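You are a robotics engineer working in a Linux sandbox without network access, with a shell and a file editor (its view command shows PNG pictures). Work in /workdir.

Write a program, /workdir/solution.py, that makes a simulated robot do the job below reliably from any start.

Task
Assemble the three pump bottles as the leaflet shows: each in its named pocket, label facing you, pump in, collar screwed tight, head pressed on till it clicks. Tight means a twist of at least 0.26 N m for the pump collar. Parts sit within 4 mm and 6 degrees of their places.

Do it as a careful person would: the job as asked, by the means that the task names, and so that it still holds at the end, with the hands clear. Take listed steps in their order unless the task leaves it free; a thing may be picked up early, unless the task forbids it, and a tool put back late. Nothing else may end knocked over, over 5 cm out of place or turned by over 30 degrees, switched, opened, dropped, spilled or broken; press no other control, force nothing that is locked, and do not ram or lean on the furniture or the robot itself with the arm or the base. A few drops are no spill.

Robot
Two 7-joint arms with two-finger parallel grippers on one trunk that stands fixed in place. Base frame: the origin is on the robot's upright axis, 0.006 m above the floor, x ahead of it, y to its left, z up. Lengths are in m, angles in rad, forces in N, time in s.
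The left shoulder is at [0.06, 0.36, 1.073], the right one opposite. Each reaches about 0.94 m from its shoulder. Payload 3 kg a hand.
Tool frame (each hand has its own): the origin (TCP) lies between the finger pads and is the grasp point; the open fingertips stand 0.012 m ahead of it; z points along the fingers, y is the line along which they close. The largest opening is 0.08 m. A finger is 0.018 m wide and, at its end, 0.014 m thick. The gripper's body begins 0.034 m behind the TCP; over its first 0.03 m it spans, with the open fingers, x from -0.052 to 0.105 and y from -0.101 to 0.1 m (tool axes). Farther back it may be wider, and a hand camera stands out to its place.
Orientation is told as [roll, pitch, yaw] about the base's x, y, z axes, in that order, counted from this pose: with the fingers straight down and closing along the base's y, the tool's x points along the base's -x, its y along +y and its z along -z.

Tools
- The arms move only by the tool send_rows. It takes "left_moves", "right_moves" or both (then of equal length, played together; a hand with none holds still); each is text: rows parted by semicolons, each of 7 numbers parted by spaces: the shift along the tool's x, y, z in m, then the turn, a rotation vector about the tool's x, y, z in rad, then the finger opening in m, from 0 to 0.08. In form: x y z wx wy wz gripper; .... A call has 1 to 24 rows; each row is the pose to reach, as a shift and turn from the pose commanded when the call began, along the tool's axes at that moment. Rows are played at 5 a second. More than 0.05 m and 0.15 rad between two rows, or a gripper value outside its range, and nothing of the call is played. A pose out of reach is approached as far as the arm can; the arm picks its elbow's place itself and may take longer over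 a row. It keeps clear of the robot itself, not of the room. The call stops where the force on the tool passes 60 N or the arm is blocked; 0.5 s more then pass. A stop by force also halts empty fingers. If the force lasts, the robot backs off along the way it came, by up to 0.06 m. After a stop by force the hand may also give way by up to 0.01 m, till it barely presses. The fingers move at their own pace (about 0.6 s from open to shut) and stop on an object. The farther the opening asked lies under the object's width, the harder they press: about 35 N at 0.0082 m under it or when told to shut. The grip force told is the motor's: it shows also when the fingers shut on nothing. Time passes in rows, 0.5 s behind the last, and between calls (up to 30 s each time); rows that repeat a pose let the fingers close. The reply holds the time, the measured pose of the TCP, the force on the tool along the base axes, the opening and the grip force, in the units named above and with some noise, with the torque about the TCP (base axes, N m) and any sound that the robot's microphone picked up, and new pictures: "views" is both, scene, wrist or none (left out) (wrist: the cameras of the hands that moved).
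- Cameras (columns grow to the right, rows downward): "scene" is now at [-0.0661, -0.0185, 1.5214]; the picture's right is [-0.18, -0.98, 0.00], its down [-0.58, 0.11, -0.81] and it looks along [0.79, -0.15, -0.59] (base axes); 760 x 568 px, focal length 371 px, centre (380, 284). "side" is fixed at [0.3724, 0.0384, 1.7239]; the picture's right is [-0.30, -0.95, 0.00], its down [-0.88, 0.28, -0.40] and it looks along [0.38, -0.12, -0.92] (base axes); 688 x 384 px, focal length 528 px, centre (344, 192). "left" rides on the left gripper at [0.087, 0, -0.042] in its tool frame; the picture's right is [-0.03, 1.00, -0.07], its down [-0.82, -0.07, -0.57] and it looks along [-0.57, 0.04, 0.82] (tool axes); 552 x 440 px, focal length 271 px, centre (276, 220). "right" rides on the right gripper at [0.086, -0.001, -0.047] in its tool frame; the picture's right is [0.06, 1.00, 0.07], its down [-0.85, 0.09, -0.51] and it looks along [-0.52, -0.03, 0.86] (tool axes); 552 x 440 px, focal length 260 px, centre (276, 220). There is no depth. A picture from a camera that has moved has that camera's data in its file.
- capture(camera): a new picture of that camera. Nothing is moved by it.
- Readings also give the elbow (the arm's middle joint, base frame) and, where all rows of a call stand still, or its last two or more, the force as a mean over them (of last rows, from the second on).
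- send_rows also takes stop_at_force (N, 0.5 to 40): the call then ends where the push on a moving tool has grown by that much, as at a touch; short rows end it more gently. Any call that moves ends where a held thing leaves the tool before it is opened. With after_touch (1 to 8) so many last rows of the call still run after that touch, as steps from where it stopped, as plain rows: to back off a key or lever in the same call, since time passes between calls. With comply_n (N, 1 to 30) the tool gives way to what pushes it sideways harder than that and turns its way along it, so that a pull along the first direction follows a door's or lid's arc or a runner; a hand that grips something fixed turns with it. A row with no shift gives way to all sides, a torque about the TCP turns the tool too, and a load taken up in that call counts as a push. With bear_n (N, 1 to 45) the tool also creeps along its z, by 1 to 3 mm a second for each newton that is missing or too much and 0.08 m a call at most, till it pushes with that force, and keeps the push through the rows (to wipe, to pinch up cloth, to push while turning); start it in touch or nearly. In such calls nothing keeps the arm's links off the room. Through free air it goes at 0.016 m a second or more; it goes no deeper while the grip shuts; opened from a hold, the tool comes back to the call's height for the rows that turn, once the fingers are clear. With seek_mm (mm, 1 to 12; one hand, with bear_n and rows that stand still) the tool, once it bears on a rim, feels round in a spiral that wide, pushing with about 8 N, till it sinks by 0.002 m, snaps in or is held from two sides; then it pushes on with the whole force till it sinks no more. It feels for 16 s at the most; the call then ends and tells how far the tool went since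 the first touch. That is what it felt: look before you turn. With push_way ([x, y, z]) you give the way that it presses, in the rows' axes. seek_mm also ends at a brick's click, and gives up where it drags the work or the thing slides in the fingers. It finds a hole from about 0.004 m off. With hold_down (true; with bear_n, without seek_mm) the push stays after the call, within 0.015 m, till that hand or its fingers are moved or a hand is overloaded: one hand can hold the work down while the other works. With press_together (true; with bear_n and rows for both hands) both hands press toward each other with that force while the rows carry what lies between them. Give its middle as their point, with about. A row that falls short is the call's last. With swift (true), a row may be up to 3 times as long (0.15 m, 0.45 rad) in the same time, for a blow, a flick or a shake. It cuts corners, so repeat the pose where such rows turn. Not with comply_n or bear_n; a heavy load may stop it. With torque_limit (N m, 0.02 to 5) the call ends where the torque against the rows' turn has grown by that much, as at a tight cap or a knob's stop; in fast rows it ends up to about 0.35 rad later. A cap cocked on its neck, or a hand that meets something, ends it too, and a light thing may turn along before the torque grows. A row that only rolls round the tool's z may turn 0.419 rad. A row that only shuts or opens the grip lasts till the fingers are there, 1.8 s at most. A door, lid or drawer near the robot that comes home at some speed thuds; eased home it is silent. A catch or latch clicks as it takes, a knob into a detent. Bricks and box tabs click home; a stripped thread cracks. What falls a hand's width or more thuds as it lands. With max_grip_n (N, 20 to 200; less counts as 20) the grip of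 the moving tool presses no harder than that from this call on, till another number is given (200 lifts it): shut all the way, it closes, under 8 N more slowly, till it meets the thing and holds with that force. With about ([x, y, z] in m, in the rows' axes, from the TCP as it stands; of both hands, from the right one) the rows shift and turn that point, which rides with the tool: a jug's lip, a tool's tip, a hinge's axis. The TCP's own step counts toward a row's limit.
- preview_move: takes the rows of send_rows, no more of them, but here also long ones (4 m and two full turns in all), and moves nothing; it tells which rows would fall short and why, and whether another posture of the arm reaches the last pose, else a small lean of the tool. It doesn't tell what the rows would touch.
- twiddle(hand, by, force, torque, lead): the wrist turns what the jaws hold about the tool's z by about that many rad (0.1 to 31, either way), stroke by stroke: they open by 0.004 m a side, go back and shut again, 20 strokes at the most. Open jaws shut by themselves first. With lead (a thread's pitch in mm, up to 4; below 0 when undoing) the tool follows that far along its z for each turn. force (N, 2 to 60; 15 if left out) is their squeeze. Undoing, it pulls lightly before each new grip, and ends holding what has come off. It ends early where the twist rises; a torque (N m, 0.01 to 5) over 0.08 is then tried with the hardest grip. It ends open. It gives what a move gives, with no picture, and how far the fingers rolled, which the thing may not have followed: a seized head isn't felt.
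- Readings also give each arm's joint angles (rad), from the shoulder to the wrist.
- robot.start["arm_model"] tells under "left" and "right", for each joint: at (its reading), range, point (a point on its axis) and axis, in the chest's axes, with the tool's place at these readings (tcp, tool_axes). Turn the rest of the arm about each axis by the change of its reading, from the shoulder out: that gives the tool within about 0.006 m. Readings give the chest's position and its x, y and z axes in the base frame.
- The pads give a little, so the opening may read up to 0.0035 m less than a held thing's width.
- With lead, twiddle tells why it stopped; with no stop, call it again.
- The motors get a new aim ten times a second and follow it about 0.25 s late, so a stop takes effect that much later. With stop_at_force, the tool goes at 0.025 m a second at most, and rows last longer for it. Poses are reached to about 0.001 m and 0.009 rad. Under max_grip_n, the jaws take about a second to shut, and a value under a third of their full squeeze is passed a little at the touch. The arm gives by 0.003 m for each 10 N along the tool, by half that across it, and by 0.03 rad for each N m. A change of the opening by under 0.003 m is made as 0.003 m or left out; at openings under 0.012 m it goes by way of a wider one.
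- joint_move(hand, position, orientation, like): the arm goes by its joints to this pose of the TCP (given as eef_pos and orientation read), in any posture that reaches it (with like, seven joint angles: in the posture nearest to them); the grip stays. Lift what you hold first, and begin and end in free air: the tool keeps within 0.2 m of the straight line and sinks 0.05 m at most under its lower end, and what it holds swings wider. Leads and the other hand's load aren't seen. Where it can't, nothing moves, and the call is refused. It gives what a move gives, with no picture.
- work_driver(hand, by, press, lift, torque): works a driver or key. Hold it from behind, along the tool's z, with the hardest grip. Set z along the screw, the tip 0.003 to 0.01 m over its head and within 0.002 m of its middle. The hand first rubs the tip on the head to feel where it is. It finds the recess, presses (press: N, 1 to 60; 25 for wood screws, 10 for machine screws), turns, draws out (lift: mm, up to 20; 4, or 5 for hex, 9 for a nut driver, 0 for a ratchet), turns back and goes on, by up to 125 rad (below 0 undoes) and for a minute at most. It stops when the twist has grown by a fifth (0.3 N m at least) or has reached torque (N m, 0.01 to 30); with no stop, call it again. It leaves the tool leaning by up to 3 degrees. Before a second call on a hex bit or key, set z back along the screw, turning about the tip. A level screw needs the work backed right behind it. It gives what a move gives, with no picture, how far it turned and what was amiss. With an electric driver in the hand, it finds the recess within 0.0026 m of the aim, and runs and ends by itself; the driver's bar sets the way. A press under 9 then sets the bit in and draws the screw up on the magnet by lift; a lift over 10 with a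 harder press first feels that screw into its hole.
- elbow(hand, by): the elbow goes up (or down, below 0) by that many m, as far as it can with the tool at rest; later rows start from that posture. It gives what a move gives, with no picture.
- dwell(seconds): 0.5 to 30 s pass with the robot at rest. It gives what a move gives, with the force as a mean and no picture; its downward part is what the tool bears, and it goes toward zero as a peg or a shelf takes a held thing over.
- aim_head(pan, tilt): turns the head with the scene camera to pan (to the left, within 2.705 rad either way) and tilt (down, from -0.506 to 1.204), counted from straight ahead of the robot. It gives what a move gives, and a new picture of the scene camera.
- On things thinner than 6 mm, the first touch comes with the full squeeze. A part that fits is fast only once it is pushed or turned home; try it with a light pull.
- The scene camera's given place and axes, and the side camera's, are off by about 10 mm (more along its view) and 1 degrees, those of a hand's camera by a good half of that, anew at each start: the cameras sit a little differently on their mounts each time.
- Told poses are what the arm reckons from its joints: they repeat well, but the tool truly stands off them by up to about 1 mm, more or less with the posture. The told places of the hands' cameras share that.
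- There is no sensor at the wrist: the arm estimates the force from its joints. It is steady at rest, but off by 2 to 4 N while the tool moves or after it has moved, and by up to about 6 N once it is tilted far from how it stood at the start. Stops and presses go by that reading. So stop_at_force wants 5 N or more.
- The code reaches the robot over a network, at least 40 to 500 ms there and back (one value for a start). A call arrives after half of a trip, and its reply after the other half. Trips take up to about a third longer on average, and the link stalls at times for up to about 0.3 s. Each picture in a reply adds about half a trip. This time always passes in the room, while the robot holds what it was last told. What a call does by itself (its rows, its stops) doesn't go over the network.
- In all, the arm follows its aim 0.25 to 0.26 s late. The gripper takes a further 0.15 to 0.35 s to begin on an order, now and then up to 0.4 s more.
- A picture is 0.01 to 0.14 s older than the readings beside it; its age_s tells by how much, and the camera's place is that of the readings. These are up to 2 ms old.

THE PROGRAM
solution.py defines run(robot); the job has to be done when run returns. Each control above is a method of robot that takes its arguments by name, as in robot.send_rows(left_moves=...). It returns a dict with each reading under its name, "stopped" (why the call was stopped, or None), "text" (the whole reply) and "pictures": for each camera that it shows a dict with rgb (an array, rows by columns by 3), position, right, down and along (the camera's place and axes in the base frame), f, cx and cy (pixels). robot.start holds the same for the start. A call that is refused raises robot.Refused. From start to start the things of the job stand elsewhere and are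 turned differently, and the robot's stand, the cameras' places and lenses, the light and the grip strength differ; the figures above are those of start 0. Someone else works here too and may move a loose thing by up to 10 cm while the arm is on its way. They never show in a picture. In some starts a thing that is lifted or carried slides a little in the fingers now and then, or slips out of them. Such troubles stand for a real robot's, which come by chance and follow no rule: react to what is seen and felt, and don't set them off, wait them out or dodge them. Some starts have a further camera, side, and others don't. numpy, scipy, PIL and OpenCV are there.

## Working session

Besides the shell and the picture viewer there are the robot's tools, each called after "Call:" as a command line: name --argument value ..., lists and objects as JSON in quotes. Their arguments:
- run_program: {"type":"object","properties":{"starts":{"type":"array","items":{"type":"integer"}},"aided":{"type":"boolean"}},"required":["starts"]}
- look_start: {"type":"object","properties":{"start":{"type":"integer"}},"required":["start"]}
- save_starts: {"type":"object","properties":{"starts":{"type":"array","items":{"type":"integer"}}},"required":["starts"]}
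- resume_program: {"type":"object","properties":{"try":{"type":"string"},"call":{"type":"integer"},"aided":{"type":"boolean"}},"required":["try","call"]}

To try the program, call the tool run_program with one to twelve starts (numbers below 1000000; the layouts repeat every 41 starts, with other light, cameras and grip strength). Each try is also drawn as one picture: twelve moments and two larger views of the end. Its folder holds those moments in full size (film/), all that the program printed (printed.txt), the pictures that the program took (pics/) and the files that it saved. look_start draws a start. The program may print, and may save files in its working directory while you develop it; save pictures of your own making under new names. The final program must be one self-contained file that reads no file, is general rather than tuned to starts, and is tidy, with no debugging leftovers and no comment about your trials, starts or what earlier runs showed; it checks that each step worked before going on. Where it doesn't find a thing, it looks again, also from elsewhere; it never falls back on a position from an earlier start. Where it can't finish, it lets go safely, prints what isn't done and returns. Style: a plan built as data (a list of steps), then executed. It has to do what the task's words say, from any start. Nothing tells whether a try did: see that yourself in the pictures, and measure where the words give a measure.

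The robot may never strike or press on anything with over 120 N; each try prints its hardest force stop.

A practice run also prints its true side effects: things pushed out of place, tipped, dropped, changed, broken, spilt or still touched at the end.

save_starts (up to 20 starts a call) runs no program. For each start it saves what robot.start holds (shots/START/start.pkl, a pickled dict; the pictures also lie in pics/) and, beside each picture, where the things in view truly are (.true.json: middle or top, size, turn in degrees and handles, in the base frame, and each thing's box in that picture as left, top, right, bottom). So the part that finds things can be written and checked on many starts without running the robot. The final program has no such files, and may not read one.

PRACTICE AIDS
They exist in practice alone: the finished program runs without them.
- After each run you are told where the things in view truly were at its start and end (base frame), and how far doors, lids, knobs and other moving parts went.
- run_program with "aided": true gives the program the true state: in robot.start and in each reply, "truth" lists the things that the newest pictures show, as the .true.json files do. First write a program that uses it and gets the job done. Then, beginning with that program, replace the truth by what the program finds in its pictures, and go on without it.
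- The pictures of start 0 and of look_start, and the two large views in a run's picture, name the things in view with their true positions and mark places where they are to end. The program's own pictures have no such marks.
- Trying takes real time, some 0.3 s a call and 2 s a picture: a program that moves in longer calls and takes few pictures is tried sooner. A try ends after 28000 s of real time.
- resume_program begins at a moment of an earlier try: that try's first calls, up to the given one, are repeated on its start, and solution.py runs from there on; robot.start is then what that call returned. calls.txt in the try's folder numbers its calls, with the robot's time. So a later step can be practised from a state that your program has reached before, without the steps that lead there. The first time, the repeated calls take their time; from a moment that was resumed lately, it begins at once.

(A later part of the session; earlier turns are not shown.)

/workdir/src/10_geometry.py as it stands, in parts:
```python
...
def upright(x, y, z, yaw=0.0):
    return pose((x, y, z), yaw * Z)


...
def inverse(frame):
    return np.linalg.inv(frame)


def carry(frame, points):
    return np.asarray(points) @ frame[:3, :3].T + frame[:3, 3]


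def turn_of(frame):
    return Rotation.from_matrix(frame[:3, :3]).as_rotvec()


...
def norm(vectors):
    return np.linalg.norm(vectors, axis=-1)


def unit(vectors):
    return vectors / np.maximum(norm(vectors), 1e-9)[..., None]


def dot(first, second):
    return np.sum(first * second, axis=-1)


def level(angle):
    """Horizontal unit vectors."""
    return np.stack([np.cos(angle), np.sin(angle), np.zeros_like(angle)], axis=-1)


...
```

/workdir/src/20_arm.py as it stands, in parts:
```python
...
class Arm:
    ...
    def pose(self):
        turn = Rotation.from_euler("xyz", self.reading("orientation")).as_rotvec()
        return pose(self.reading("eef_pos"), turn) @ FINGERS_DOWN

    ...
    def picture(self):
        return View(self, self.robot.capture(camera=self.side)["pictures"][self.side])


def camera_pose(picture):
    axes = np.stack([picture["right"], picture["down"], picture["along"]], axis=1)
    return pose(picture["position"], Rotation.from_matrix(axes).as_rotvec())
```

View /workdir/view/a.png

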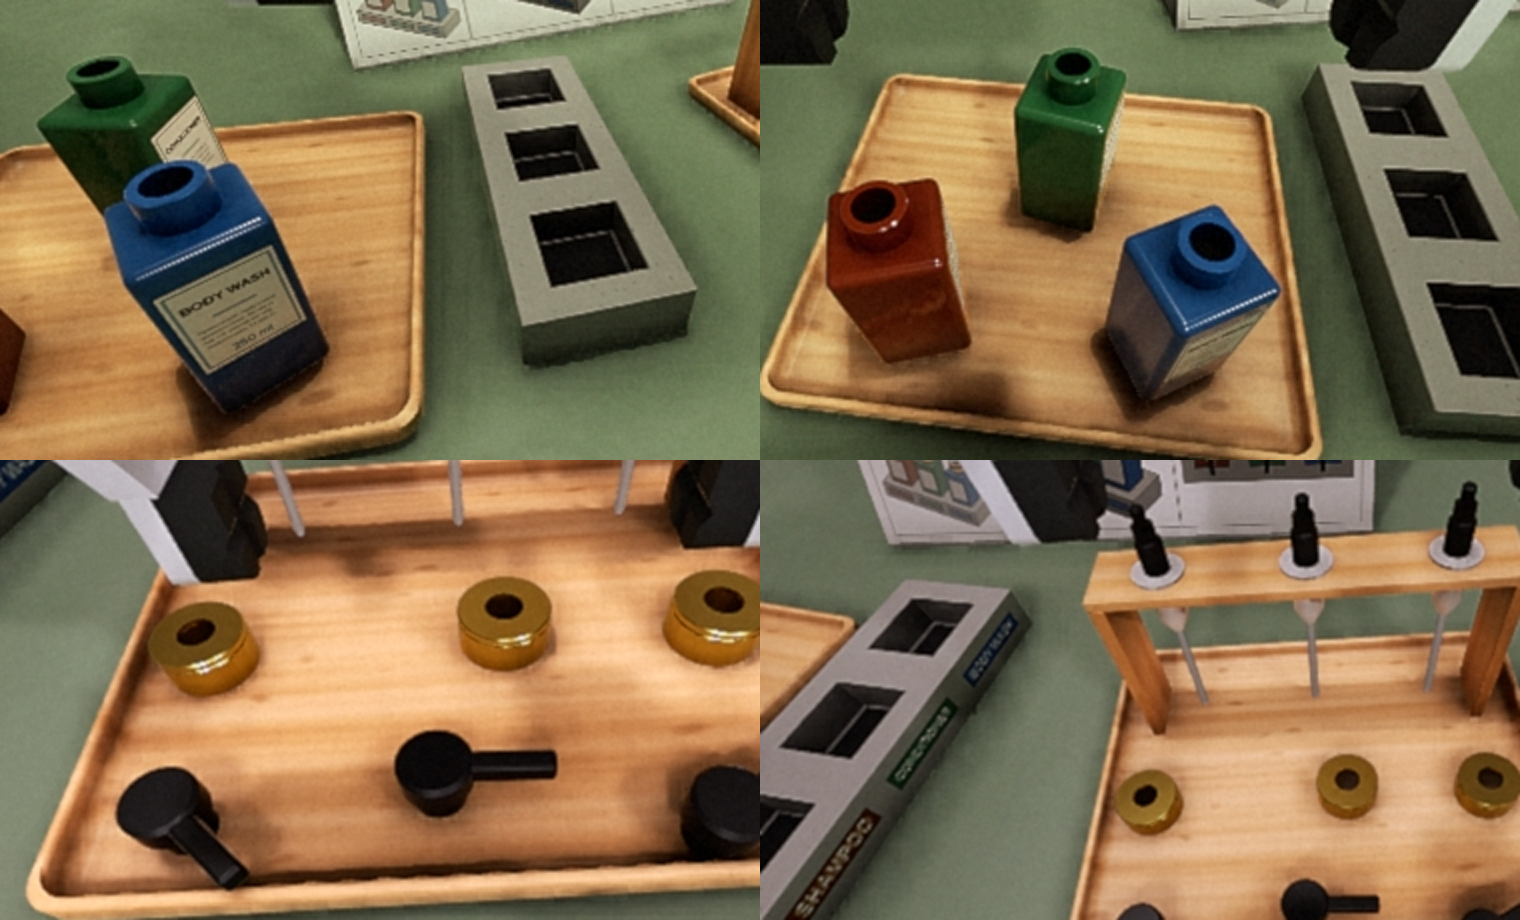

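```bash
cd /workdir && cat > src/15_shapes.py <<'E'

# ---------------------------------------------------------------- shapes

class Prism:
    """An upright convex prism: its planes, and points along its edges and over its faces."""

    def __init__(self, outline, low, high, paint, rounding=0.0, creases=True):
        foot, top = (np.column_stack([outline, np.full(len(outline), z)]) for z in (low, high))
        following = np.roll(np.arange(len(outline)), -1)
        sides = unit(np.cross(foot[following] - foot, Z))
        self.paint = paint
        self.normals = np.vstack([sides, Z, -Z])
        self.offsets = np.append(dot(sides, foot), [high, -low]) + rounding
        self.centre = (foot + top).mean(axis=0) / 2
        self.radius = norm(top - self.centre).max() + rounding

        spacing = np.clip(self.radius / 8, 0.003, 0.008)
        edges = []
        for this, then in enumerate(following):
            for start, end, face, sharp in ((foot[this], foot[then], -Z, creases),
                                            (top[this], top[then], Z, creases),
                                            (foot[then], top[then], sides[then], creases and len(outline) == 4)):
                count = int(norm(end - start) / spacing + 0.8)
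                edges += [(*(start + (end - start) * (index + 0.5) / count), *unit(end - start),
                           *sides[this], *face, sharp, rounding) for index in range(count)]
        self.edges = np.array(edges)

        some = slice(None, None, max(1, len(outline) // 8))
        middles = (foot + foot[following]) / 2 + rounding * sides
        summit = top.mean(axis=0)
        faces = [np.hstack([middles + part * (high - low) * Z, sides])[some] for part in (0.35, 0.8)]
        faces += [np.hstack([summit + part * (top - summit) + rounding * Z, np.tile(Z, (len(top), 1))])[some]
                  for part in (0.35, 0.75)]
        self.faces = np.vstack(faces)

    def distance(self, points):
        return np.max(points @ self.normals.T - self.offsets, axis=-1)

    def hides(self, eye, points):
        """Whether the lines from the eye to the points pass through the prism."""
        gap = self.normals @ eye - self.offsets + 0.0003
        rate = (points - eye) @ self.normals.T + 1e-12
        cut = -gap / rate
        return np.max(np.where(rate < 0, cut, 0), axis=1) < np.min(np.where(rate > 0, cut, 1), axis=1, initial=1)


def box(length, width, low, high, paint=None, x=0.0, y=0.0, rounding=0.0):
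    corners = np.array([(-1, -1), (1, -1), (1, 1), (-1, 1)]) * (length / 2 - rounding, width / 2 - rounding)
    return Prism(corners + (x, y), low + rounding, high - rounding, paint, rounding, creases=not rounding)


def rod(radius, low, high, paint=None, creases=True):
    return Prism(1.005 * radius * level(np.arange(24) * np.pi / 12)[:, :2], low, high, paint, creases=creases)


@dataclass(eq=False)
class Thing:
    name: str
    shape: list
    pose: np.ndarray = field(default_factory=pose)
    scale: float = 1.0

    def to_base(self, points):
        return carry(self.pose, self.scale * np.asarray(points))

    def to_own(self, points):
        return (points - self.pose[:3, 3]) @ self.pose[:3, :3] / self.scale

    def hides(self, eye, points):
        eye, points = self.to_own(eye), self.to_own(points)
        rays = unit(points - eye)
        hidden = np.zeros(len(points), bool)
        for prism in self.shape:
            toward = prism.centre - eye
            near = (rays @ toward) ** 2 > toward @ toward - prism.radius ** 2
            if near.any():
                hidden[near] |= prism.hides(eye, points[near])
        return hidden

    def outline(self, eye):
        """Points on the edges that face the eye, with the edges' directions."""
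        edges = np.vstack([prism.edges for prism in self.shape])
        rays = self.to_own(eye) - edges[:, :3]
        first, second = dot(edges[:, 6:9], rays) > 0, dot(edges[:, 9:12], rays) > 0
        shown = (first != second) | (first & (edges[:, 12] > 0))
        edges, across = edges[shown], unit(np.cross(edges[shown, 3:6], rays[shown]))
        outward = np.sign(dot(across, edges[:, 6:9] + edges[:, 9:12]))[:, None]
        return (self.to_base(edges[:, :3] + edges[:, 13:] * outward * across),
                outward * edges[:, 3:6] @ self.pose[:3, :3].T)
E
cat > dev/lib.py <<'E'
import sys,glob,pickle,numpy as np,cv2,types
np.set_printoptions(precision=4,suppress=True,linewidth=170)
def load(*names):
    m=types.ModuleType('S'); sys.modules['S']=m
    for f in sorted(glob.glob('/workdir/src/*.py')):
        if not names or any(n in f for n in names): exec(compile(open(f).read(),f,'exec'),m.__dict__)
    return m
def runs(pat='01[89]'): return sorted(glob.glob(f'/workdir/runs/{pat}_start*/data.pkl'))
E
python - <<'E'
import pickle
d=pickle.load(open('/workdir/runs/018_start100/data.pkl','rb'))
print([l['tag'] for l in d['log']]); print({k:v for k,v in d['log'][0]['pic'].items() if k!='rgb'})
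for t in d['things']: print(t)
E
```

```text
['survey', 'survey', 'holder', 'kit', 'kit', 'pump', 'collar', 'head', 'survey', 'survey', 'holder', 'holder', 'holder', 'bottles', 'bottles', 'bottles']
{'position': array([ 0.5369, -0.2981,  1.1577]), 'right': array([0.0502, 0.9976, 0.0472]), 'down': array([ 0.9076, -0.0653,  0.4148]), 'along': array([ 0.4168,  0.022 , -0.9087]), 'f': 256.9, 'cx': 276.0, 'cy': 220.0, 'age_s': 0.042}
{'name': 'stone bottle holder', 'centre': [0.731, 0.157, 0.755], 'size': [0.241, 0.085, 0.033], 'yaw': -3.0, 'tilt': 0, 'foot_top_z': [0.738, 0.772]}
{'name': 'brown shampoo bottle', 'centre': [0.669, 0.452, 0.797], 'size': [0.048, 0.048, 0.108], 'yaw': 12.0, 'tilt': 0, 'foot_top_z': [0.743, 0.851]}
{'name': 'pump with dip tube', 'centre': [0.779, -0.047, 0.816], 'size': [0.025, 0.025, 0.134], 'yaw': 1.0, 'tilt': 0, 'foot_top_z': [0.749, 0.883]}
{'name': 'green conditioner bottle', 'centre': [0.752, 0.373, 0.797], 'size': [0.048, 0.048, 0.108], 'yaw': -18.0, 'tilt': 0, 'foot_top_z': [0.743, 0.851]}
{'name': 'pump with dip tube', 'centre': [0.79, -0.116, 0.816], 'size': [0.025, 0.025, 0.134], 'yaw': 18.0, 'tilt': 0, 'foot_top_z': [0.749, 0.883]}
{'name': 'blue body wash bottle', 'centre': [0.653, 0.323, 0.797], 'size': [0.048, 0.048, 0.108], 'yaw': -66.0, 'tilt': 0, 'foot_top_z': [0.743, 0.851]}
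{'name': 'pump with dip tube', 'centre': [0.802, -0.184, 0.816], 'size': [0.025, 0.025, 0.134], 'yaw': -77.0, 'tilt': 0, 'foot_top_z': [0.749, 0.883]}
{'name': 'pump collar', 'centre': [0.706, -0.034, 0.751], 'size': [0.034, 0.034, 0.016], 'yaw': 81.0, 'tilt': 0, 'foot_top_z': [0.743, 0.759]}
{'name': 'pump head', 'centre': [0.631, -0.063, 0.753], 'size': [0.023, 0.047, 0.02], 'yaw': -33.0, 'tilt': 0, 'foot_top_z': [0.743, 0.763]}
{'name': 'pump collar', 'centre': [0.728, -0.142, 0.751], 'size': [0.034, 0.034, 0.016], 'yaw': 131.0, 'tilt': 0, 'foot_top_z': [0.743, 0.759]}
{'name': 'pump head', 'centre': [0.66, -0.14, 0.753], 'size': [0.023, 0.047, 0.02], 'yaw': 7.0, 'tilt': 0, 'foot_top_z': [0.743, 0.763]}
{'name': 'pump collar', 'centre': [0.737, -0.218, 0.751], 'size': [0.034, 0.034, 0.016], 'yaw': 55.0, 'tilt': 0, 'foot_top_z': [0.743, 0.759]}
{'name': 'pump head', 'centre': [0.661, -0.22, 0.753], 'size': [0.023, 0.047, 0.02], 'yaw': 36.0, 'tilt': 0, 'foot_top_z': [0.743, 0.763]}
{'name': 'pump tray', 'centre': [0.731, -0.126, 0.794], 'size': [0.251, 0.214, 0.111], 'yaw': -80.0, 'tilt': 0, 'foot_top_z': [0.738, 0.849]}
{'name': 'bottle tray', 'centre': [0.725, 0.379, 0.746], 'size': [0.277, 0.238, 0.016], 'yaw': -96.0, 'tilt': 0, 'foot_top_z': [0.738, 0.755]}
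{'name': 'pump bottle leaflet', 'centre': [1.046, 0.08, 0.871], 'size': [0.42, 0.193, 0.265], 'yaw': -84.0, 'tilt': 0, 'foot_top_z': [0.738, 1.003]}
```

```bash
cd /workdir && cat > src/16_parts.py <<'E'

# ---------------------------------------------------------------- the kit and the hand
# Nominal sizes; the kit's true scale is measured. A part's front is its -y.

POCKET_PITCH, POCKET_FLOOR, HOLDER_TOP = 0.084, 0.010, 0.036
BOTTLE_TOP, STEM_TOP, TUBE_LENGTH = 0.116, 0.036, 0.108
TRAY_FLOOR, RACK_LINE, RACK_TOP, RACK_PITCH = 0.005, 0.065, 0.120, 0.075
COLOURS = ("brown", "green", "blue")

HOLDER = [box(0.26, 0.092, 0, HOLDER_TOP, "grey")] + [
    box(0.0536, 0.0536, HOLDER_TOP, HOLDER_TOP, "black", x=place * POCKET_PITCH) for place in (-1, 0, 1)]
PUMP = [rod(0.002, -TUBE_LENGTH, -0.035), rod(0.0075, -0.035, 0), rod(0.0134, 0, 0.002, "white"),
        rod(0.0064, 0.002, 0.018, "black", False), rod(0.0048, 0.018, 0.028, "black", False),
        rod(0.0033, 0.028, STEM_TOP, "black", False)]
COLLAR = [rod(0.018, 0, 0.017, "brass"), rod(0.007, 0.017, 0.017, "black")]
HEAD = [rod(0.0085, 0, 0.012, "black", False), rod(0.0125, 0.012, 0.022, "black", False),
        box(0.009, 0.03, 0.014, 0.021, "black", y=-0.023, rounding=0.001)]
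PUMP_TRAY = [box(0.27, 0.23, 0, TRAY_FLOOR, "wood"), box(0.236, 0.034, 0.114, RACK_TOP, "wood", y=RACK_LINE)] + [
    part for side in (-1, 1) for part in (box(0.012, 0.034, 0, 0.114, "wood", x=side * 0.112, y=RACK_LINE),
                                          box(0.006, 0.23, 0, 0.016, "wood", x=side * 0.132, rounding=0.002),
                                          box(0.27, 0.006, 0, 0.016, "wood", y=side * 0.112, rounding=0.002))]


def bottle_shape(colour):
    return [box(0.052, 0.052, 0, 0.1, colour, rounding=0.003), rod(0.0132, 0.1, BOTTLE_TOP, colour),
            rod(0.009, BOTTLE_TOP, BOTTLE_TOP, "black")]


HAND = [box(0.044, 0.208, -0.100, -0.034), box(0.064, 0.07, -0.105, -0.06),
        box(0.032, 0.034, -0.080, -0.043, x=-0.036), box(0.04, 0.028, -0.085, -0.046, x=0.1),
        box(0.07, 0.028, -0.095, -0.070, x=0.055), box(0.06, 0.18, -0.135, -0.100), rod(0.046, -0.2, -0.105)]


def finger_shapes(opening):
    return [box(width, thickness, low, high, y=side * (opening + thickness) / 2) for side in (-1, 1)
            for width, thickness, low, high in ((0.018, 0.015, -0.008, 0.012), (0.021, 0.027, -0.034, -0.008))]
E
cat > src/30_vision.py <<'E'

# ---------------------------------------------------------------- pictures

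class View:
    """A picture of a hand camera, and where it was taken."""

    def __init__(self, arm, picture):
        self.arm = arm
        self.tool = camera_pose(picture) @ inverse(arm.told_mount)
        self.focal, self.middle = picture["f"], np.array([picture["cx"], picture["cy"]]) - 0.5
        self.image = cv2.GaussianBlur(np.sqrt(picture["rgb"].astype(np.float32) + 10), (0, 0), 0.7)
        self.hand = Thing("hand", finger_shapes(arm.width) + HAND[:1], self.tool)

    @property
    def camera(self):
        return self.tool @ self.arm.mount

    @property
    def eye(self):
        return self.camera[:3, 3]

    def project(self, points):
        local = carry(inverse(self.camera), points)
        return self.focal * local[..., :2] / np.maximum(local[..., 2:], 1e-3) + self.middle

    def inside(self, pixels):
        return np.all((pixels > 3) & (pixels < np.array(self.image.shape[1::-1]) - 4), axis=-1)

    def sees(self, points, things):
        seen, eye = self.inside(self.project(points)), self.eye
        for thing in (self.hand, *things):
            seen[seen] = ~thing.hides(eye, points[seen])
        return seen

    def edges(self, thing, things):
        """The points of a thing's outline that are in view, and the outline's directions there."""
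        points, directions = thing.outline(self.eye)
        seen = self.sees(points, things) & (norm(np.cross(directions, unit(points - self.eye))) > 0.15)
        return points[seen], directions[seen]

    def across(self, points, directions):
        """Pixels of points on edges, and the picture's directions across the edges."""
        pixels = self.project(points)
        return pixels, unit(self.project(points + 1e-4 * directions) - pixels)[..., ::-1] * (1, -1)

    def nearest_steps(self, pixels, normals, spread):
        """How far along each normal the likeliest step of colour lies, and how clear it is."""
        offsets = np.arange(-np.ceil(2.5 * spread) - 1.5, np.ceil(2.5 * spread) + 1.6, 0.5)
        profiles = sample(self.image, pixels[:, None] + offsets[:, None] * normals[:, None])
        slopes = norm(profiles[:, 2:] - profiles[:, :-2])
        before, peak, after = slopes[:, :-2], slopes[:, 1:-1], slopes[:, 2:]
        places = offsets[2:-2] + 0.25 * (after - before) / np.maximum(2 * peak - before - after, 1e-6)
        merit = np.where((peak >= before) & (peak > after), peak * np.exp(-0.5 * (offsets[2:-2] / spread) ** 2), 0)
        best = np.arange(len(pixels)), merit.argmax(axis=1)
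        return np.where(merit[best] > 0, places[best], 0), merit[best] ** 2 / (merit[best] ** 2 + 1)


def sample(image, pixels):
    """The image's values at an array of pixels."""
    flat = np.float32(pixels).reshape(-1, 2)
    padded = np.pad(flat, ((0, 512 - len(flat) % 512), (0, 0))).reshape(-1, 512, 2)
    values = cv2.remap(image, np.clip(padded, -9, 9999), None, cv2.INTER_CUBIC, borderMode=cv2.BORDER_REPLICATE)
    return values.reshape(-1, *image.shape[2:])[:len(flat)].reshape(*pixels.shape[:-1], *image.shape[2:])


def fit(moving, views, things, slack, shared=(0, 0), mounts=(0, 0), spreads=(4, 3, 2, 1.5, 1, 1)):
    """Move things till their outlines lie on the pictures' edges.

    slack tells how far each may be off (x, y, z and the turns about them), shared the same for
    their common height and scale, and mounts for the cameras' shift and turn on the hands.
    """
    arms = list(dict.fromkeys(view.arm for view in views))
    slacks = np.concatenate([shared, np.tile(slack, len(moving)), np.tile(np.repeat(mounts, 3), len(arms))])
    gone = np.concatenate([np.zeros(2 + 6 * len(moving)), *(arm.mount_error for arm in arms)])
    outlines = {}
    for round_, spread in enumerate(spreads):
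        matrix, pull = np.eye(len(slacks)), -gone / np.where(slacks > 0, slacks, np.inf)
        for (index, thing), view in itertools.product(enumerate(moving), views):
            if round_ % 3 == 0:
                points, directions = view.edges(thing, things)
                outlines[thing, view] = thing.to_own(points), directions
            own_points, directions = outlines[thing, view]
            points, camera = thing.to_base(own_points), view.camera
            if len(points) < 6:
                continue
            pixels, normals = view.across(points, directions)
            misses, weights = view.nearest_steps(pixels, normals, spread)
            local, levers = carry(inverse(camera), points), points - thing.pose[:3, 3]
            seen_rate = np.column_stack([view.focal * normals, dot(view.middle - pixels, normals)]) / local[:, 2:]
            rate = seen_rate @ camera[:3, :3].T
            mount = len(moving) + arms.index(view.arm)
            columns = np.r_[0:2, 2 + 6 * index:8 + 6 * index, 2 + 6 * mount:8 + 6 * mount]
            rates = slacks[columns] * np.column_stack([rate[:, 2], dot(rate, levers), rate, np.cross(levers, rate),
                                                       -seen_rate, -np.cross(local, seen_rate)])
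            weights = weights / (0.25 * spread ** 2 + misses ** 2)
            matrix[np.ix_(columns, columns)] += (rates.T * weights) @ rates
            pull[columns] += (rates.T * weights) @ misses
        change = slacks * np.linalg.solve(matrix, pull)
        gone += change
        twists = change[2:].reshape(-1, 6)
        for thing, twist in zip(moving, twists):
            thing.pose = pose(thing.pose[:3, 3] + twist[:3] + change[0] * Z, twist[3:]) @ pose(turn=turn_of(thing.pose))
            thing.scale *= 1 + change[1]
        for arm, twist in zip(arms, twists[len(moving):]):
            arm.mount_error = arm.mount_error + twist
E
cat >> dev/lib.py <<'E'
class FakeArm:
    def __init__(s,S,side,mount): s.S=S; s.side=side; s.told_mount=mount; s.mount_error=np.zeros(6); s.width=.08; s.held=None
    @property
    def mount(s): return s.told_mount@s.S.pose(s.mount_error[:3],s.mount_error[3:])
def true_things(S,T):
    h=[t for t in T if 'holder' in t['name']][0]; k=h['size'][0]/.26; tz=(h['centre'][2]-.018*k+h['foot_top_z'][0]+h['foot_top_z'][1]-.036*k)/3
    out=[]
    for t in T:
        n=t['name']; x,y,z=t['centre']; a=np.radians(t['yaw'])
        if 'holder' in n: sh,z,n=S.HOLDER,tz,'holder'
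        elif n.endswith('bottle'): sh,z,n=S.bottle_shape(n.split()[0]),z-.058*k,n.split()[0]+' bottle'
        elif 'dip' in n: sh,z,n=S.PUMP,tz+.12*k,'pump'
        elif 'collar' in n: sh,z,n=S.COLLAR,tz+.005*k,'collar'
        elif 'head' in n: sh,z,n=S.HEAD,tz+.005*k,'head'; x,y=np.array([x,y])+.01275*k*np.array([-np.sin(a),np.cos(a)])
        elif n=='pump tray': sh,z=S.PUMP_TRAY,tz
        else: continue
        out.append(S.Thing(n,sh,S.upright(x,y,z,a),k))
    return out
def dataset(S,f):
    d=pickle.load(open(f,'rb')); arms={}; V=[]
    for l in d['log']:
        a=arms.setdefault(l['side'],FakeArm(S,l['side'],l['mount'])); a.width=l['width']
        v=S.View(a,l['pic']); v.tag=l['tag']; v.rgb=l['pic']['rgb']; V.append(v)
    return arms,V,true_things(S,d['things']),d
def overlay(S,v,things,allt=None,s=3,crop=None,size=None):
    im=cv2.resize(v.rgb[...,::-1],None,fx=s,fy=s,interpolation=cv2.INTER_CUBIC)
    for t in things:
        p,_=v.edges(t,allt or things)
        for q in v.project(p): cv2.circle(im,tuple(int(round(c)) for c in (q+.5)*s-.5),1,(255,0,255),-1)
    if crop is not None:
        c=(v.project(np.array(crop))*s).astype(int); w,h=size
        im=cv2.getRectSubPix(im,(w,h),(float(np.clip(c[0],0,im.shape[1]-1)),float(np.clip(c[1],0,im.shape[0]-1))))
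    return cv2.rotate(im,cv2.ROTATE_180)
def grid(ims,cols,out='/workdir/view/a.png'):
    ims=list(ims)
    while len(ims)%cols: ims.append(np.zeros_like(ims[0]))
    cv2.imwrite(out,np.vstack([np.hstack(ims[i:i+cols]) for i in range(0,len(ims),cols)]))
E
cat > dev/v1.py <<'E'
from lib import *
import time,copy
S=load()
for f in runs():
    arms,V,T,d=dataset(S,f); P=[t.pose.copy() for t in T]; k=T[0].scale
    t0=time.time()
    S.fit(T,V,T,np.zeros(6),mounts=(.005,.01),spreads=(8,6,4,3,2,2))
    S.fit(T,V,T,[.003,.003,.0003,0,0,.05],(.005,.02),mounts=(.005,.01),spreads=(2,1.5,1,1,1,1))
    E=np.array([t.pose[:3,3]-p[:3,3] for t,p in zip(T,P)])*1e3
    print(f[14:26],'%.0fs'%(time.time()-t0),'mean',E.mean(0).round(1),'sd',E.std(0).round(2),'k %.4f'%(T[0].scale/k),*[(a.mount_error*[1e3,1e3,1e3,57.3,57.3,57.3]).round(1) for a in arms.values()])
    pickle.dump(({s:a.mount_error for s,a in arms.items()},[(t.pose,t.scale) for t in T]),open(f.replace('data','cal'),'wb'))
    if '100' in f: grid([overlay(S,V[i],T,s=1.5) for i in (3,6,11,13)],2)
E
cd dev && python v1.py
```

```text
018_start100 2s mean [ 0.4 -0.4 -0.8] sd [0.42 0.44 0.47] k 0.9971 [-2.5  1.2 -3.2  0.7  0.  -0.3] [-0.7  6.7  6.2  0.6  0.5 -0.4]
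018_start101 2s mean [0.6 0.3 0.2] sd [0.33 0.32 0.44] k 0.9958 [ 0.6 -0.8  1.3 -0.  -0.4  0. ] [1.  3.6 1.8 0.  0.1 0.3]
018_start102 2s mean [-0.1  0.5 -2. ] sd [0.26 0.29 0.68] k 0.9951 [-0.4 -3.5 -2.7  0.3 -0.1 -0. ] [ 6.5 -3.8  6.  -0.6 -0.4 -0.1]
018_start103 2s mean [ 0.6 -1.   0.4] sd [0.58 0.85 0.49] k 0.9964 [-0.8  0.6  2.5 -0.1 -0.9  0.2] [-3.5 -0.9 -1.1 -0.1  0.2 -0.2]
019_start124 2s mean [-0.5 -0.7  0.9] sd [0.44 0.51 0.32] k 0.9944 [-1.9 -1.   6.8  0.3 -0.2  0.2] [ 2.7  0.6 -1.6  0.1  0.4 -0.1]
019_start127 2s mean [-0.1  0.9  0.9] sd [0.33 0.77 0.44] k 0.9941 [ 3.   0.3 -1.2 -0.4  0.8 -0.2] [-2.6 -3.8 -7.9 -0.1  0.1  0.3]
019_start130 2s mean [-0.3  0.4 -0.7] sd [0.22 0.27 0.55] k 0.9973 [-0.5  1.6 -0.6 -0.1 -0.9  0.5] [ 0.  -1.4 -4.4 -0.6 -0.1  0.2]
019_start133 2s mean [ 0.   0.3 -0.1] sd [0.38 0.32 0.51] k 0.9940 [ 5.5  2.3 -0.6  0.6 -0.1  0.1] [ -0.9   0.7 -10.2  -0.   -0.   -0.1]
019_start136 2s mean [0.1 0.5 0.1] sd [0.23 0.51 0.58] k 0.9946 [-0.4 -1.5 11.7 -0.6  0.4  0.4] [ 8.  -1.7  2.5  0.2  0.4 -0. ]
019_start139 2s mean [0.2 0.  0. ] sd [0.38 0.31 0.56] k 0.9924 [-0.8 -1.3 -2.7 -0.6 -0.4  0.4] [2.9 0.6 9.5 0.2 0.2 0.2]
019_start147 2s mean [0.2 0.  1.2] sd [0.33 0.4  0.57] k 0.9946 [ 0.5  5.5  4.7 -0.3 -0.3 -0.1] [ 1.3  1.1  1.9 -0.1 -0.  -0.3]
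019_start150 2s mean [ 0.   0.4 -0.5] sd [0.28 0.24 0.7 ] k 0.9918 [-2.9  2.2 -3.8  0.7  0.2 -0.5] [-3.7 -2.8  1.8 -0.2 -0.2 -0.1]
019_start153 2s mean [-0.5 -0.5 -0.6] sd [0.3  0.24 0.52] k 0.9952 [ 0.5 -1.9  1.5 -0.2  0.2 -0.2] [-0.2 -4.  -3.6  0.   0.5  0.4]
019_start157 2s mean [-0.7  0.4 -0.8] sd [0.34 0.26 0.41] k 0.9991 [ 3.9 -2.5 -1.2  0.4 -0.2  0.3] [-3.7 -0.5  5.6  0.1  0.1  0.3]
```

View /workdir/view/a.png

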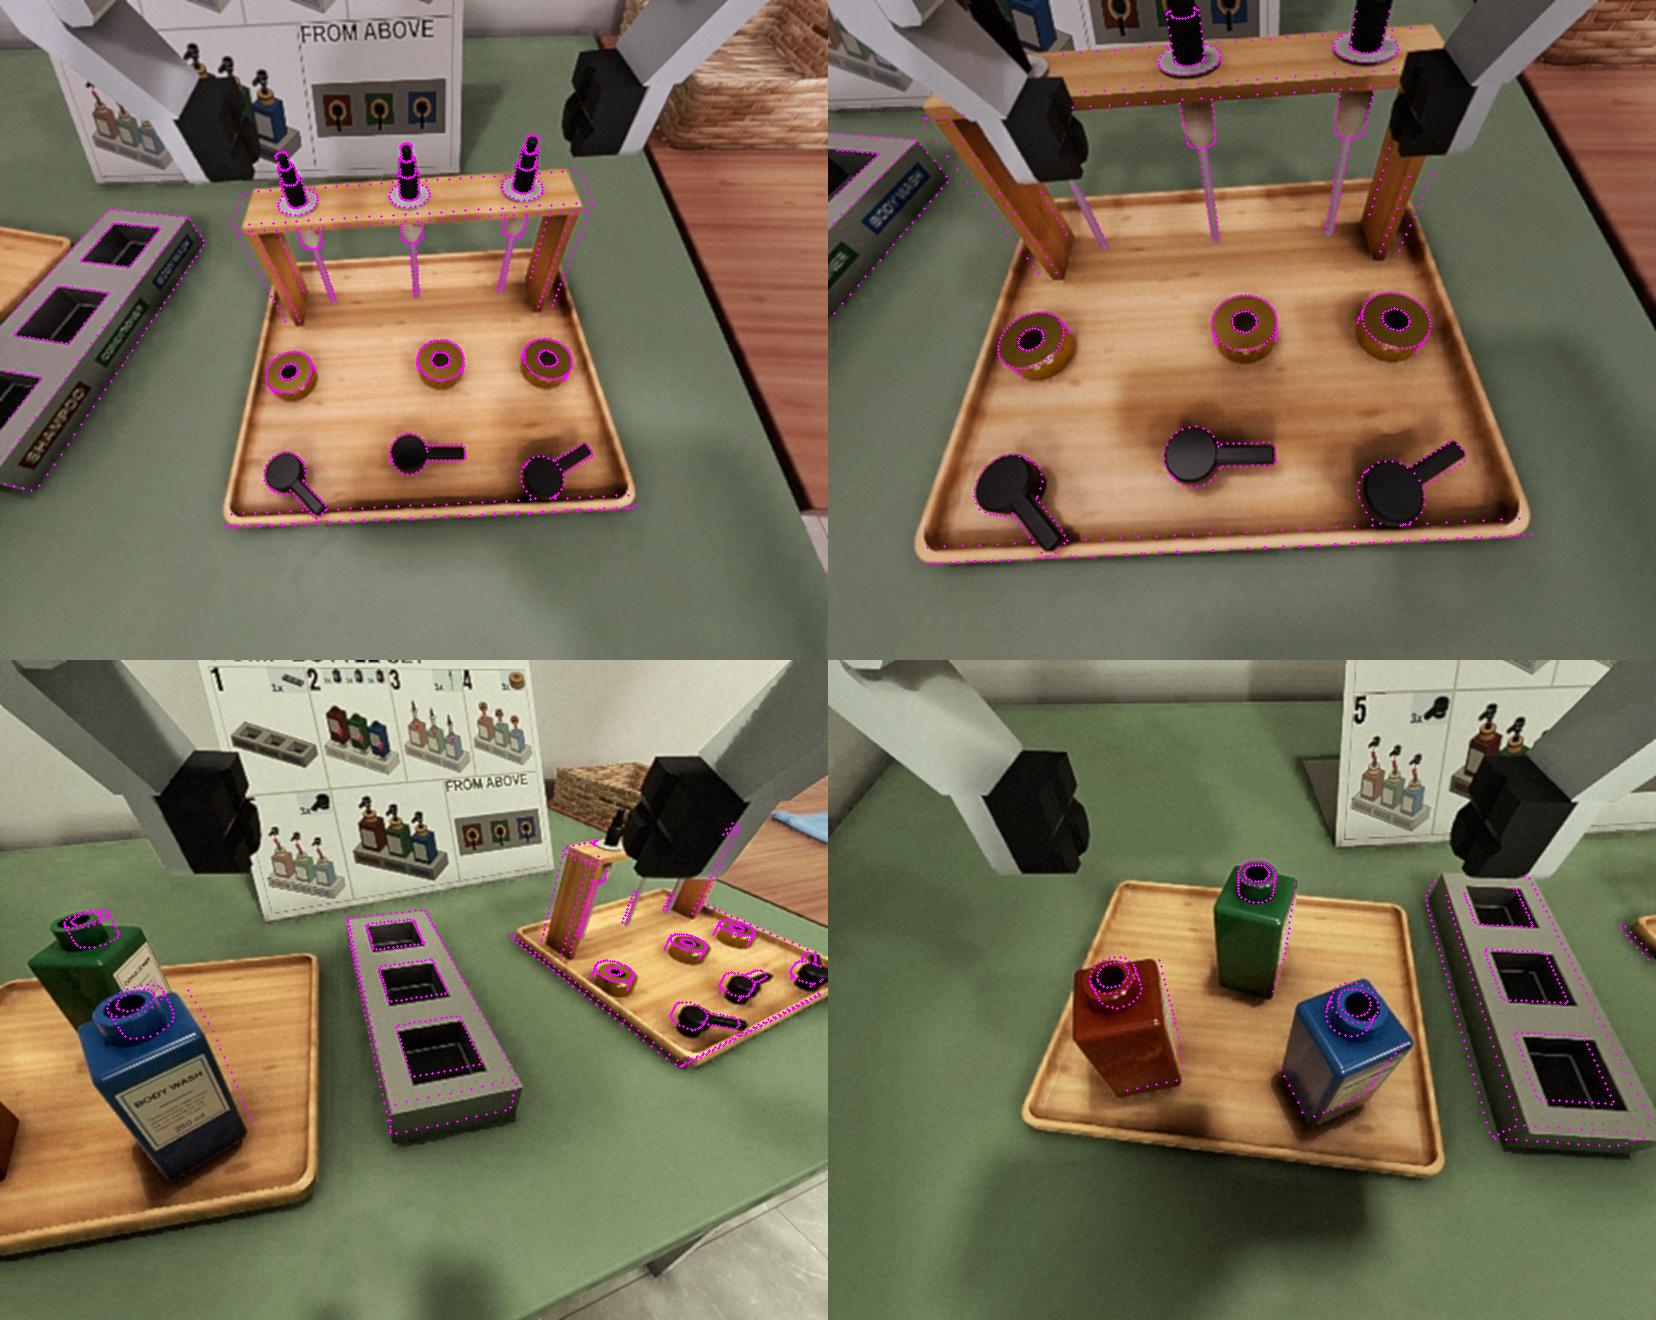

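```bash
cd /workdir && python - <<'E'
s=open('src/15_shapes.py').read()
s=s.replace("        self.paint = paint\n","        self.paint, self.rounding = paint, rounding\n")
s=s.replace("gap = self.normals @ eye - self.offsets + 0.0003","gap = self.normals @ eye - self.offsets + 0.0005 + 0.3 * self.rounding")
open('src/15_shapes.py','w').write(s)
s=open('src/16_parts.py').read()
s=s.replace('box(0.236, 0.034, 0.114','box(0.22, 0.03, 0.114').replace('box(0.012, 0.034, 0, 0.114, "wood", x=side * 0.112','box(0.01, 0.03, 0, 0.114, "wood", x=side * 0.105').replace('box(0.27, 0.23, 0, TRAY_FLOOR,','box(0.262, 0.222, 0, 0.004,')
open('src/16_parts.py','w').write(s)
E
cat > dev/v1.py <<'E'
from lib import *
import time,copy
S=load()
def score(V,T):
    w=[]
    for v in V:
        for t in T:
            p,d=v.edges(t,T)
            if len(p)>5: w.append(v.nearest_steps(*v.across(p,d),1)[1])
    return np.concatenate(w).mean()
rng=np.random.default_rng(0)
for f in runs():
    arms,V,T,d=dataset(S,f); P=[t.pose.copy() for t in T]; k=T[0].scale
    for a in arms.values():
        VV=[v for v in V if v.arm is a]; best=[]
        for r in range(4):
            a.mount_error=rng.normal(size=6)*[.005,.005,.005,0,0,0]*(r>0)
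            S.fit(T,VV,T,np.zeros(6),mounts=(.005,.01),spreads=(14,10,8,8,6,6,4,3,2))
            best.append((score(VV,T),r,a.mount_error))
        a.mount_error=max(best)[2]
    S.fit(T,V,T,[.003,.003,.0001,0,0,.05],(.005,.02),mounts=(.005,.01),spreads=(2,1.5,1,1,1,1))
    E=np.array([t.pose[:3,3]-p[:3,3] for t,p in zip(T,P)])*1e3
    print(f[14:26],'%.2f'%score(V,T),'mean',E.mean(0).round(1),'sd',E.std(0).round(2),'k %.4f'%(T[0].scale/k),*[(a.mount_error*[1e3,1e3,1e3,57.3,57.3,57.3]).round(1) for a in arms.values()])
    pickle.dump(({s:a.mount_error for s,a in arms.items()},[(t.pose,t.scale) for t in T]),open(f.replace('data','cal'),'wb'))
    if '100' in f: grid([overlay(S,V[i],T,s=1.5) for i in (3,6,11,13)],2)
E
cd dev && python v1.py
```

```text
018_start100 0.70 mean [ 0.1 -0.3 -0.5] sd [0.37 0.4  0.24] k 0.9978 [-2.3  1.1 -3.4  0.6 -0.  -0.3] [ 1.6  7.6 15.   0.3  0.2 -0.2]
018_start101 0.67 mean [0.6 0.4 0.5] sd [0.3  0.36 0.16] k 0.9977 [ 0.7 -0.7  1.3 -0.  -0.4  0. ] [0.9 3.7 1.4 0.1 0.1 0.3]
018_start102 0.70 mean [-0.   0.5 -1.6] sd [0.3  0.31 0.26] k 0.9959 [-0.4 -3.2 -2.8  0.3 -0.1 -0.1] [ 6.7 -3.9  5.9 -0.7 -0.5 -0.1]
018_start103 0.64 mean [0.4 0.1 0.6] sd [0.2  0.35 0.23] k 0.9957 [-5.5  6.5  5.1  0.6 -0.4  0.1] [-3.4 -1.2 -0.6 -0.1  0.2 -0.2]
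019_start124 0.73 mean [-0.5 -0.6  0.9] sd [0.46 0.34 0.27] k 0.9958 [-1.9 -1.   6.8  0.2 -0.2  0.2] [ 2.6  0.8 -1.9  0.1  0.4 -0.1]
019_start127 0.71 mean [-0.3  0.6  0.5] sd [0.33 0.31 0.21] k 0.9985 [ 8.6  0.9 -1.9 -0.3  0.2 -0.2] [-3.  -3.5 -8.8 -0.   0.2  0.3]
019_start130 0.69 mean [-0.4  0.3 -0.4] sd [0.26 0.27 0.18] k 0.9972 [-0.6  1.7 -0.8 -0.1 -0.9  0.5] [-0.  -1.2 -4.6 -0.5 -0.1  0.2]
019_start133 0.72 mean [-0.   0.4 -0. ] sd [0.4  0.27 0.18] k 0.9951 [ 5.6  2.3 -0.5  0.7 -0.1  0.1] [ -0.8   0.5 -10.3  -0.   -0.1  -0.1]
019_start136 0.66 mean [0.1 0.3 0.7] sd [0.26 0.36 0.21] k 0.9963 [-0.6 -1.3 12.  -0.5  0.4  0.4] [ 8.1 -1.5  2.6  0.2  0.4  0. ]
019_start139 0.64 mean [0.1 0.  0.3] sd [0.41 0.31 0.18] k 0.9934 [-0.7 -1.3 -2.8 -0.6 -0.4  0.4] [3.  0.5 9.4 0.1 0.2 0.2]
019_start147 0.68 mean [0.2 0.  1.8] sd [0.35 0.36 0.2 ] k 0.9955 [ 0.3  6.1  4.5 -0.2 -0.2 -0.1] [ 1.4  1.5  1.3 -0.1 -0.  -0.3]
019_start150 0.64 mean [ 0.   0.4 -0.2] sd [0.29 0.3  0.23] k 0.9937 [-3.   2.3 -3.9  0.7  0.2 -0.5] [-3.7 -2.9  1.7 -0.2 -0.2 -0.1]
019_start153 0.71 mean [-0.5 -0.6  0.3] sd [0.37 0.24 0.23] k 0.9961 [ 0.5 -1.5  0.8 -0.2  0.2 -0.2] [-0.2 -3.5 -4.8  0.   0.5  0.4]
019_start157 0.74 mean [-0.7  0.4 -0.7] sd [0.33 0.27 0.2 ] k 0.9986 [ 3.8 -2.6 -1.2  0.4 -0.2  0.3] [-3.7 -0.5  5.5  0.1  0.1  0.3]
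```

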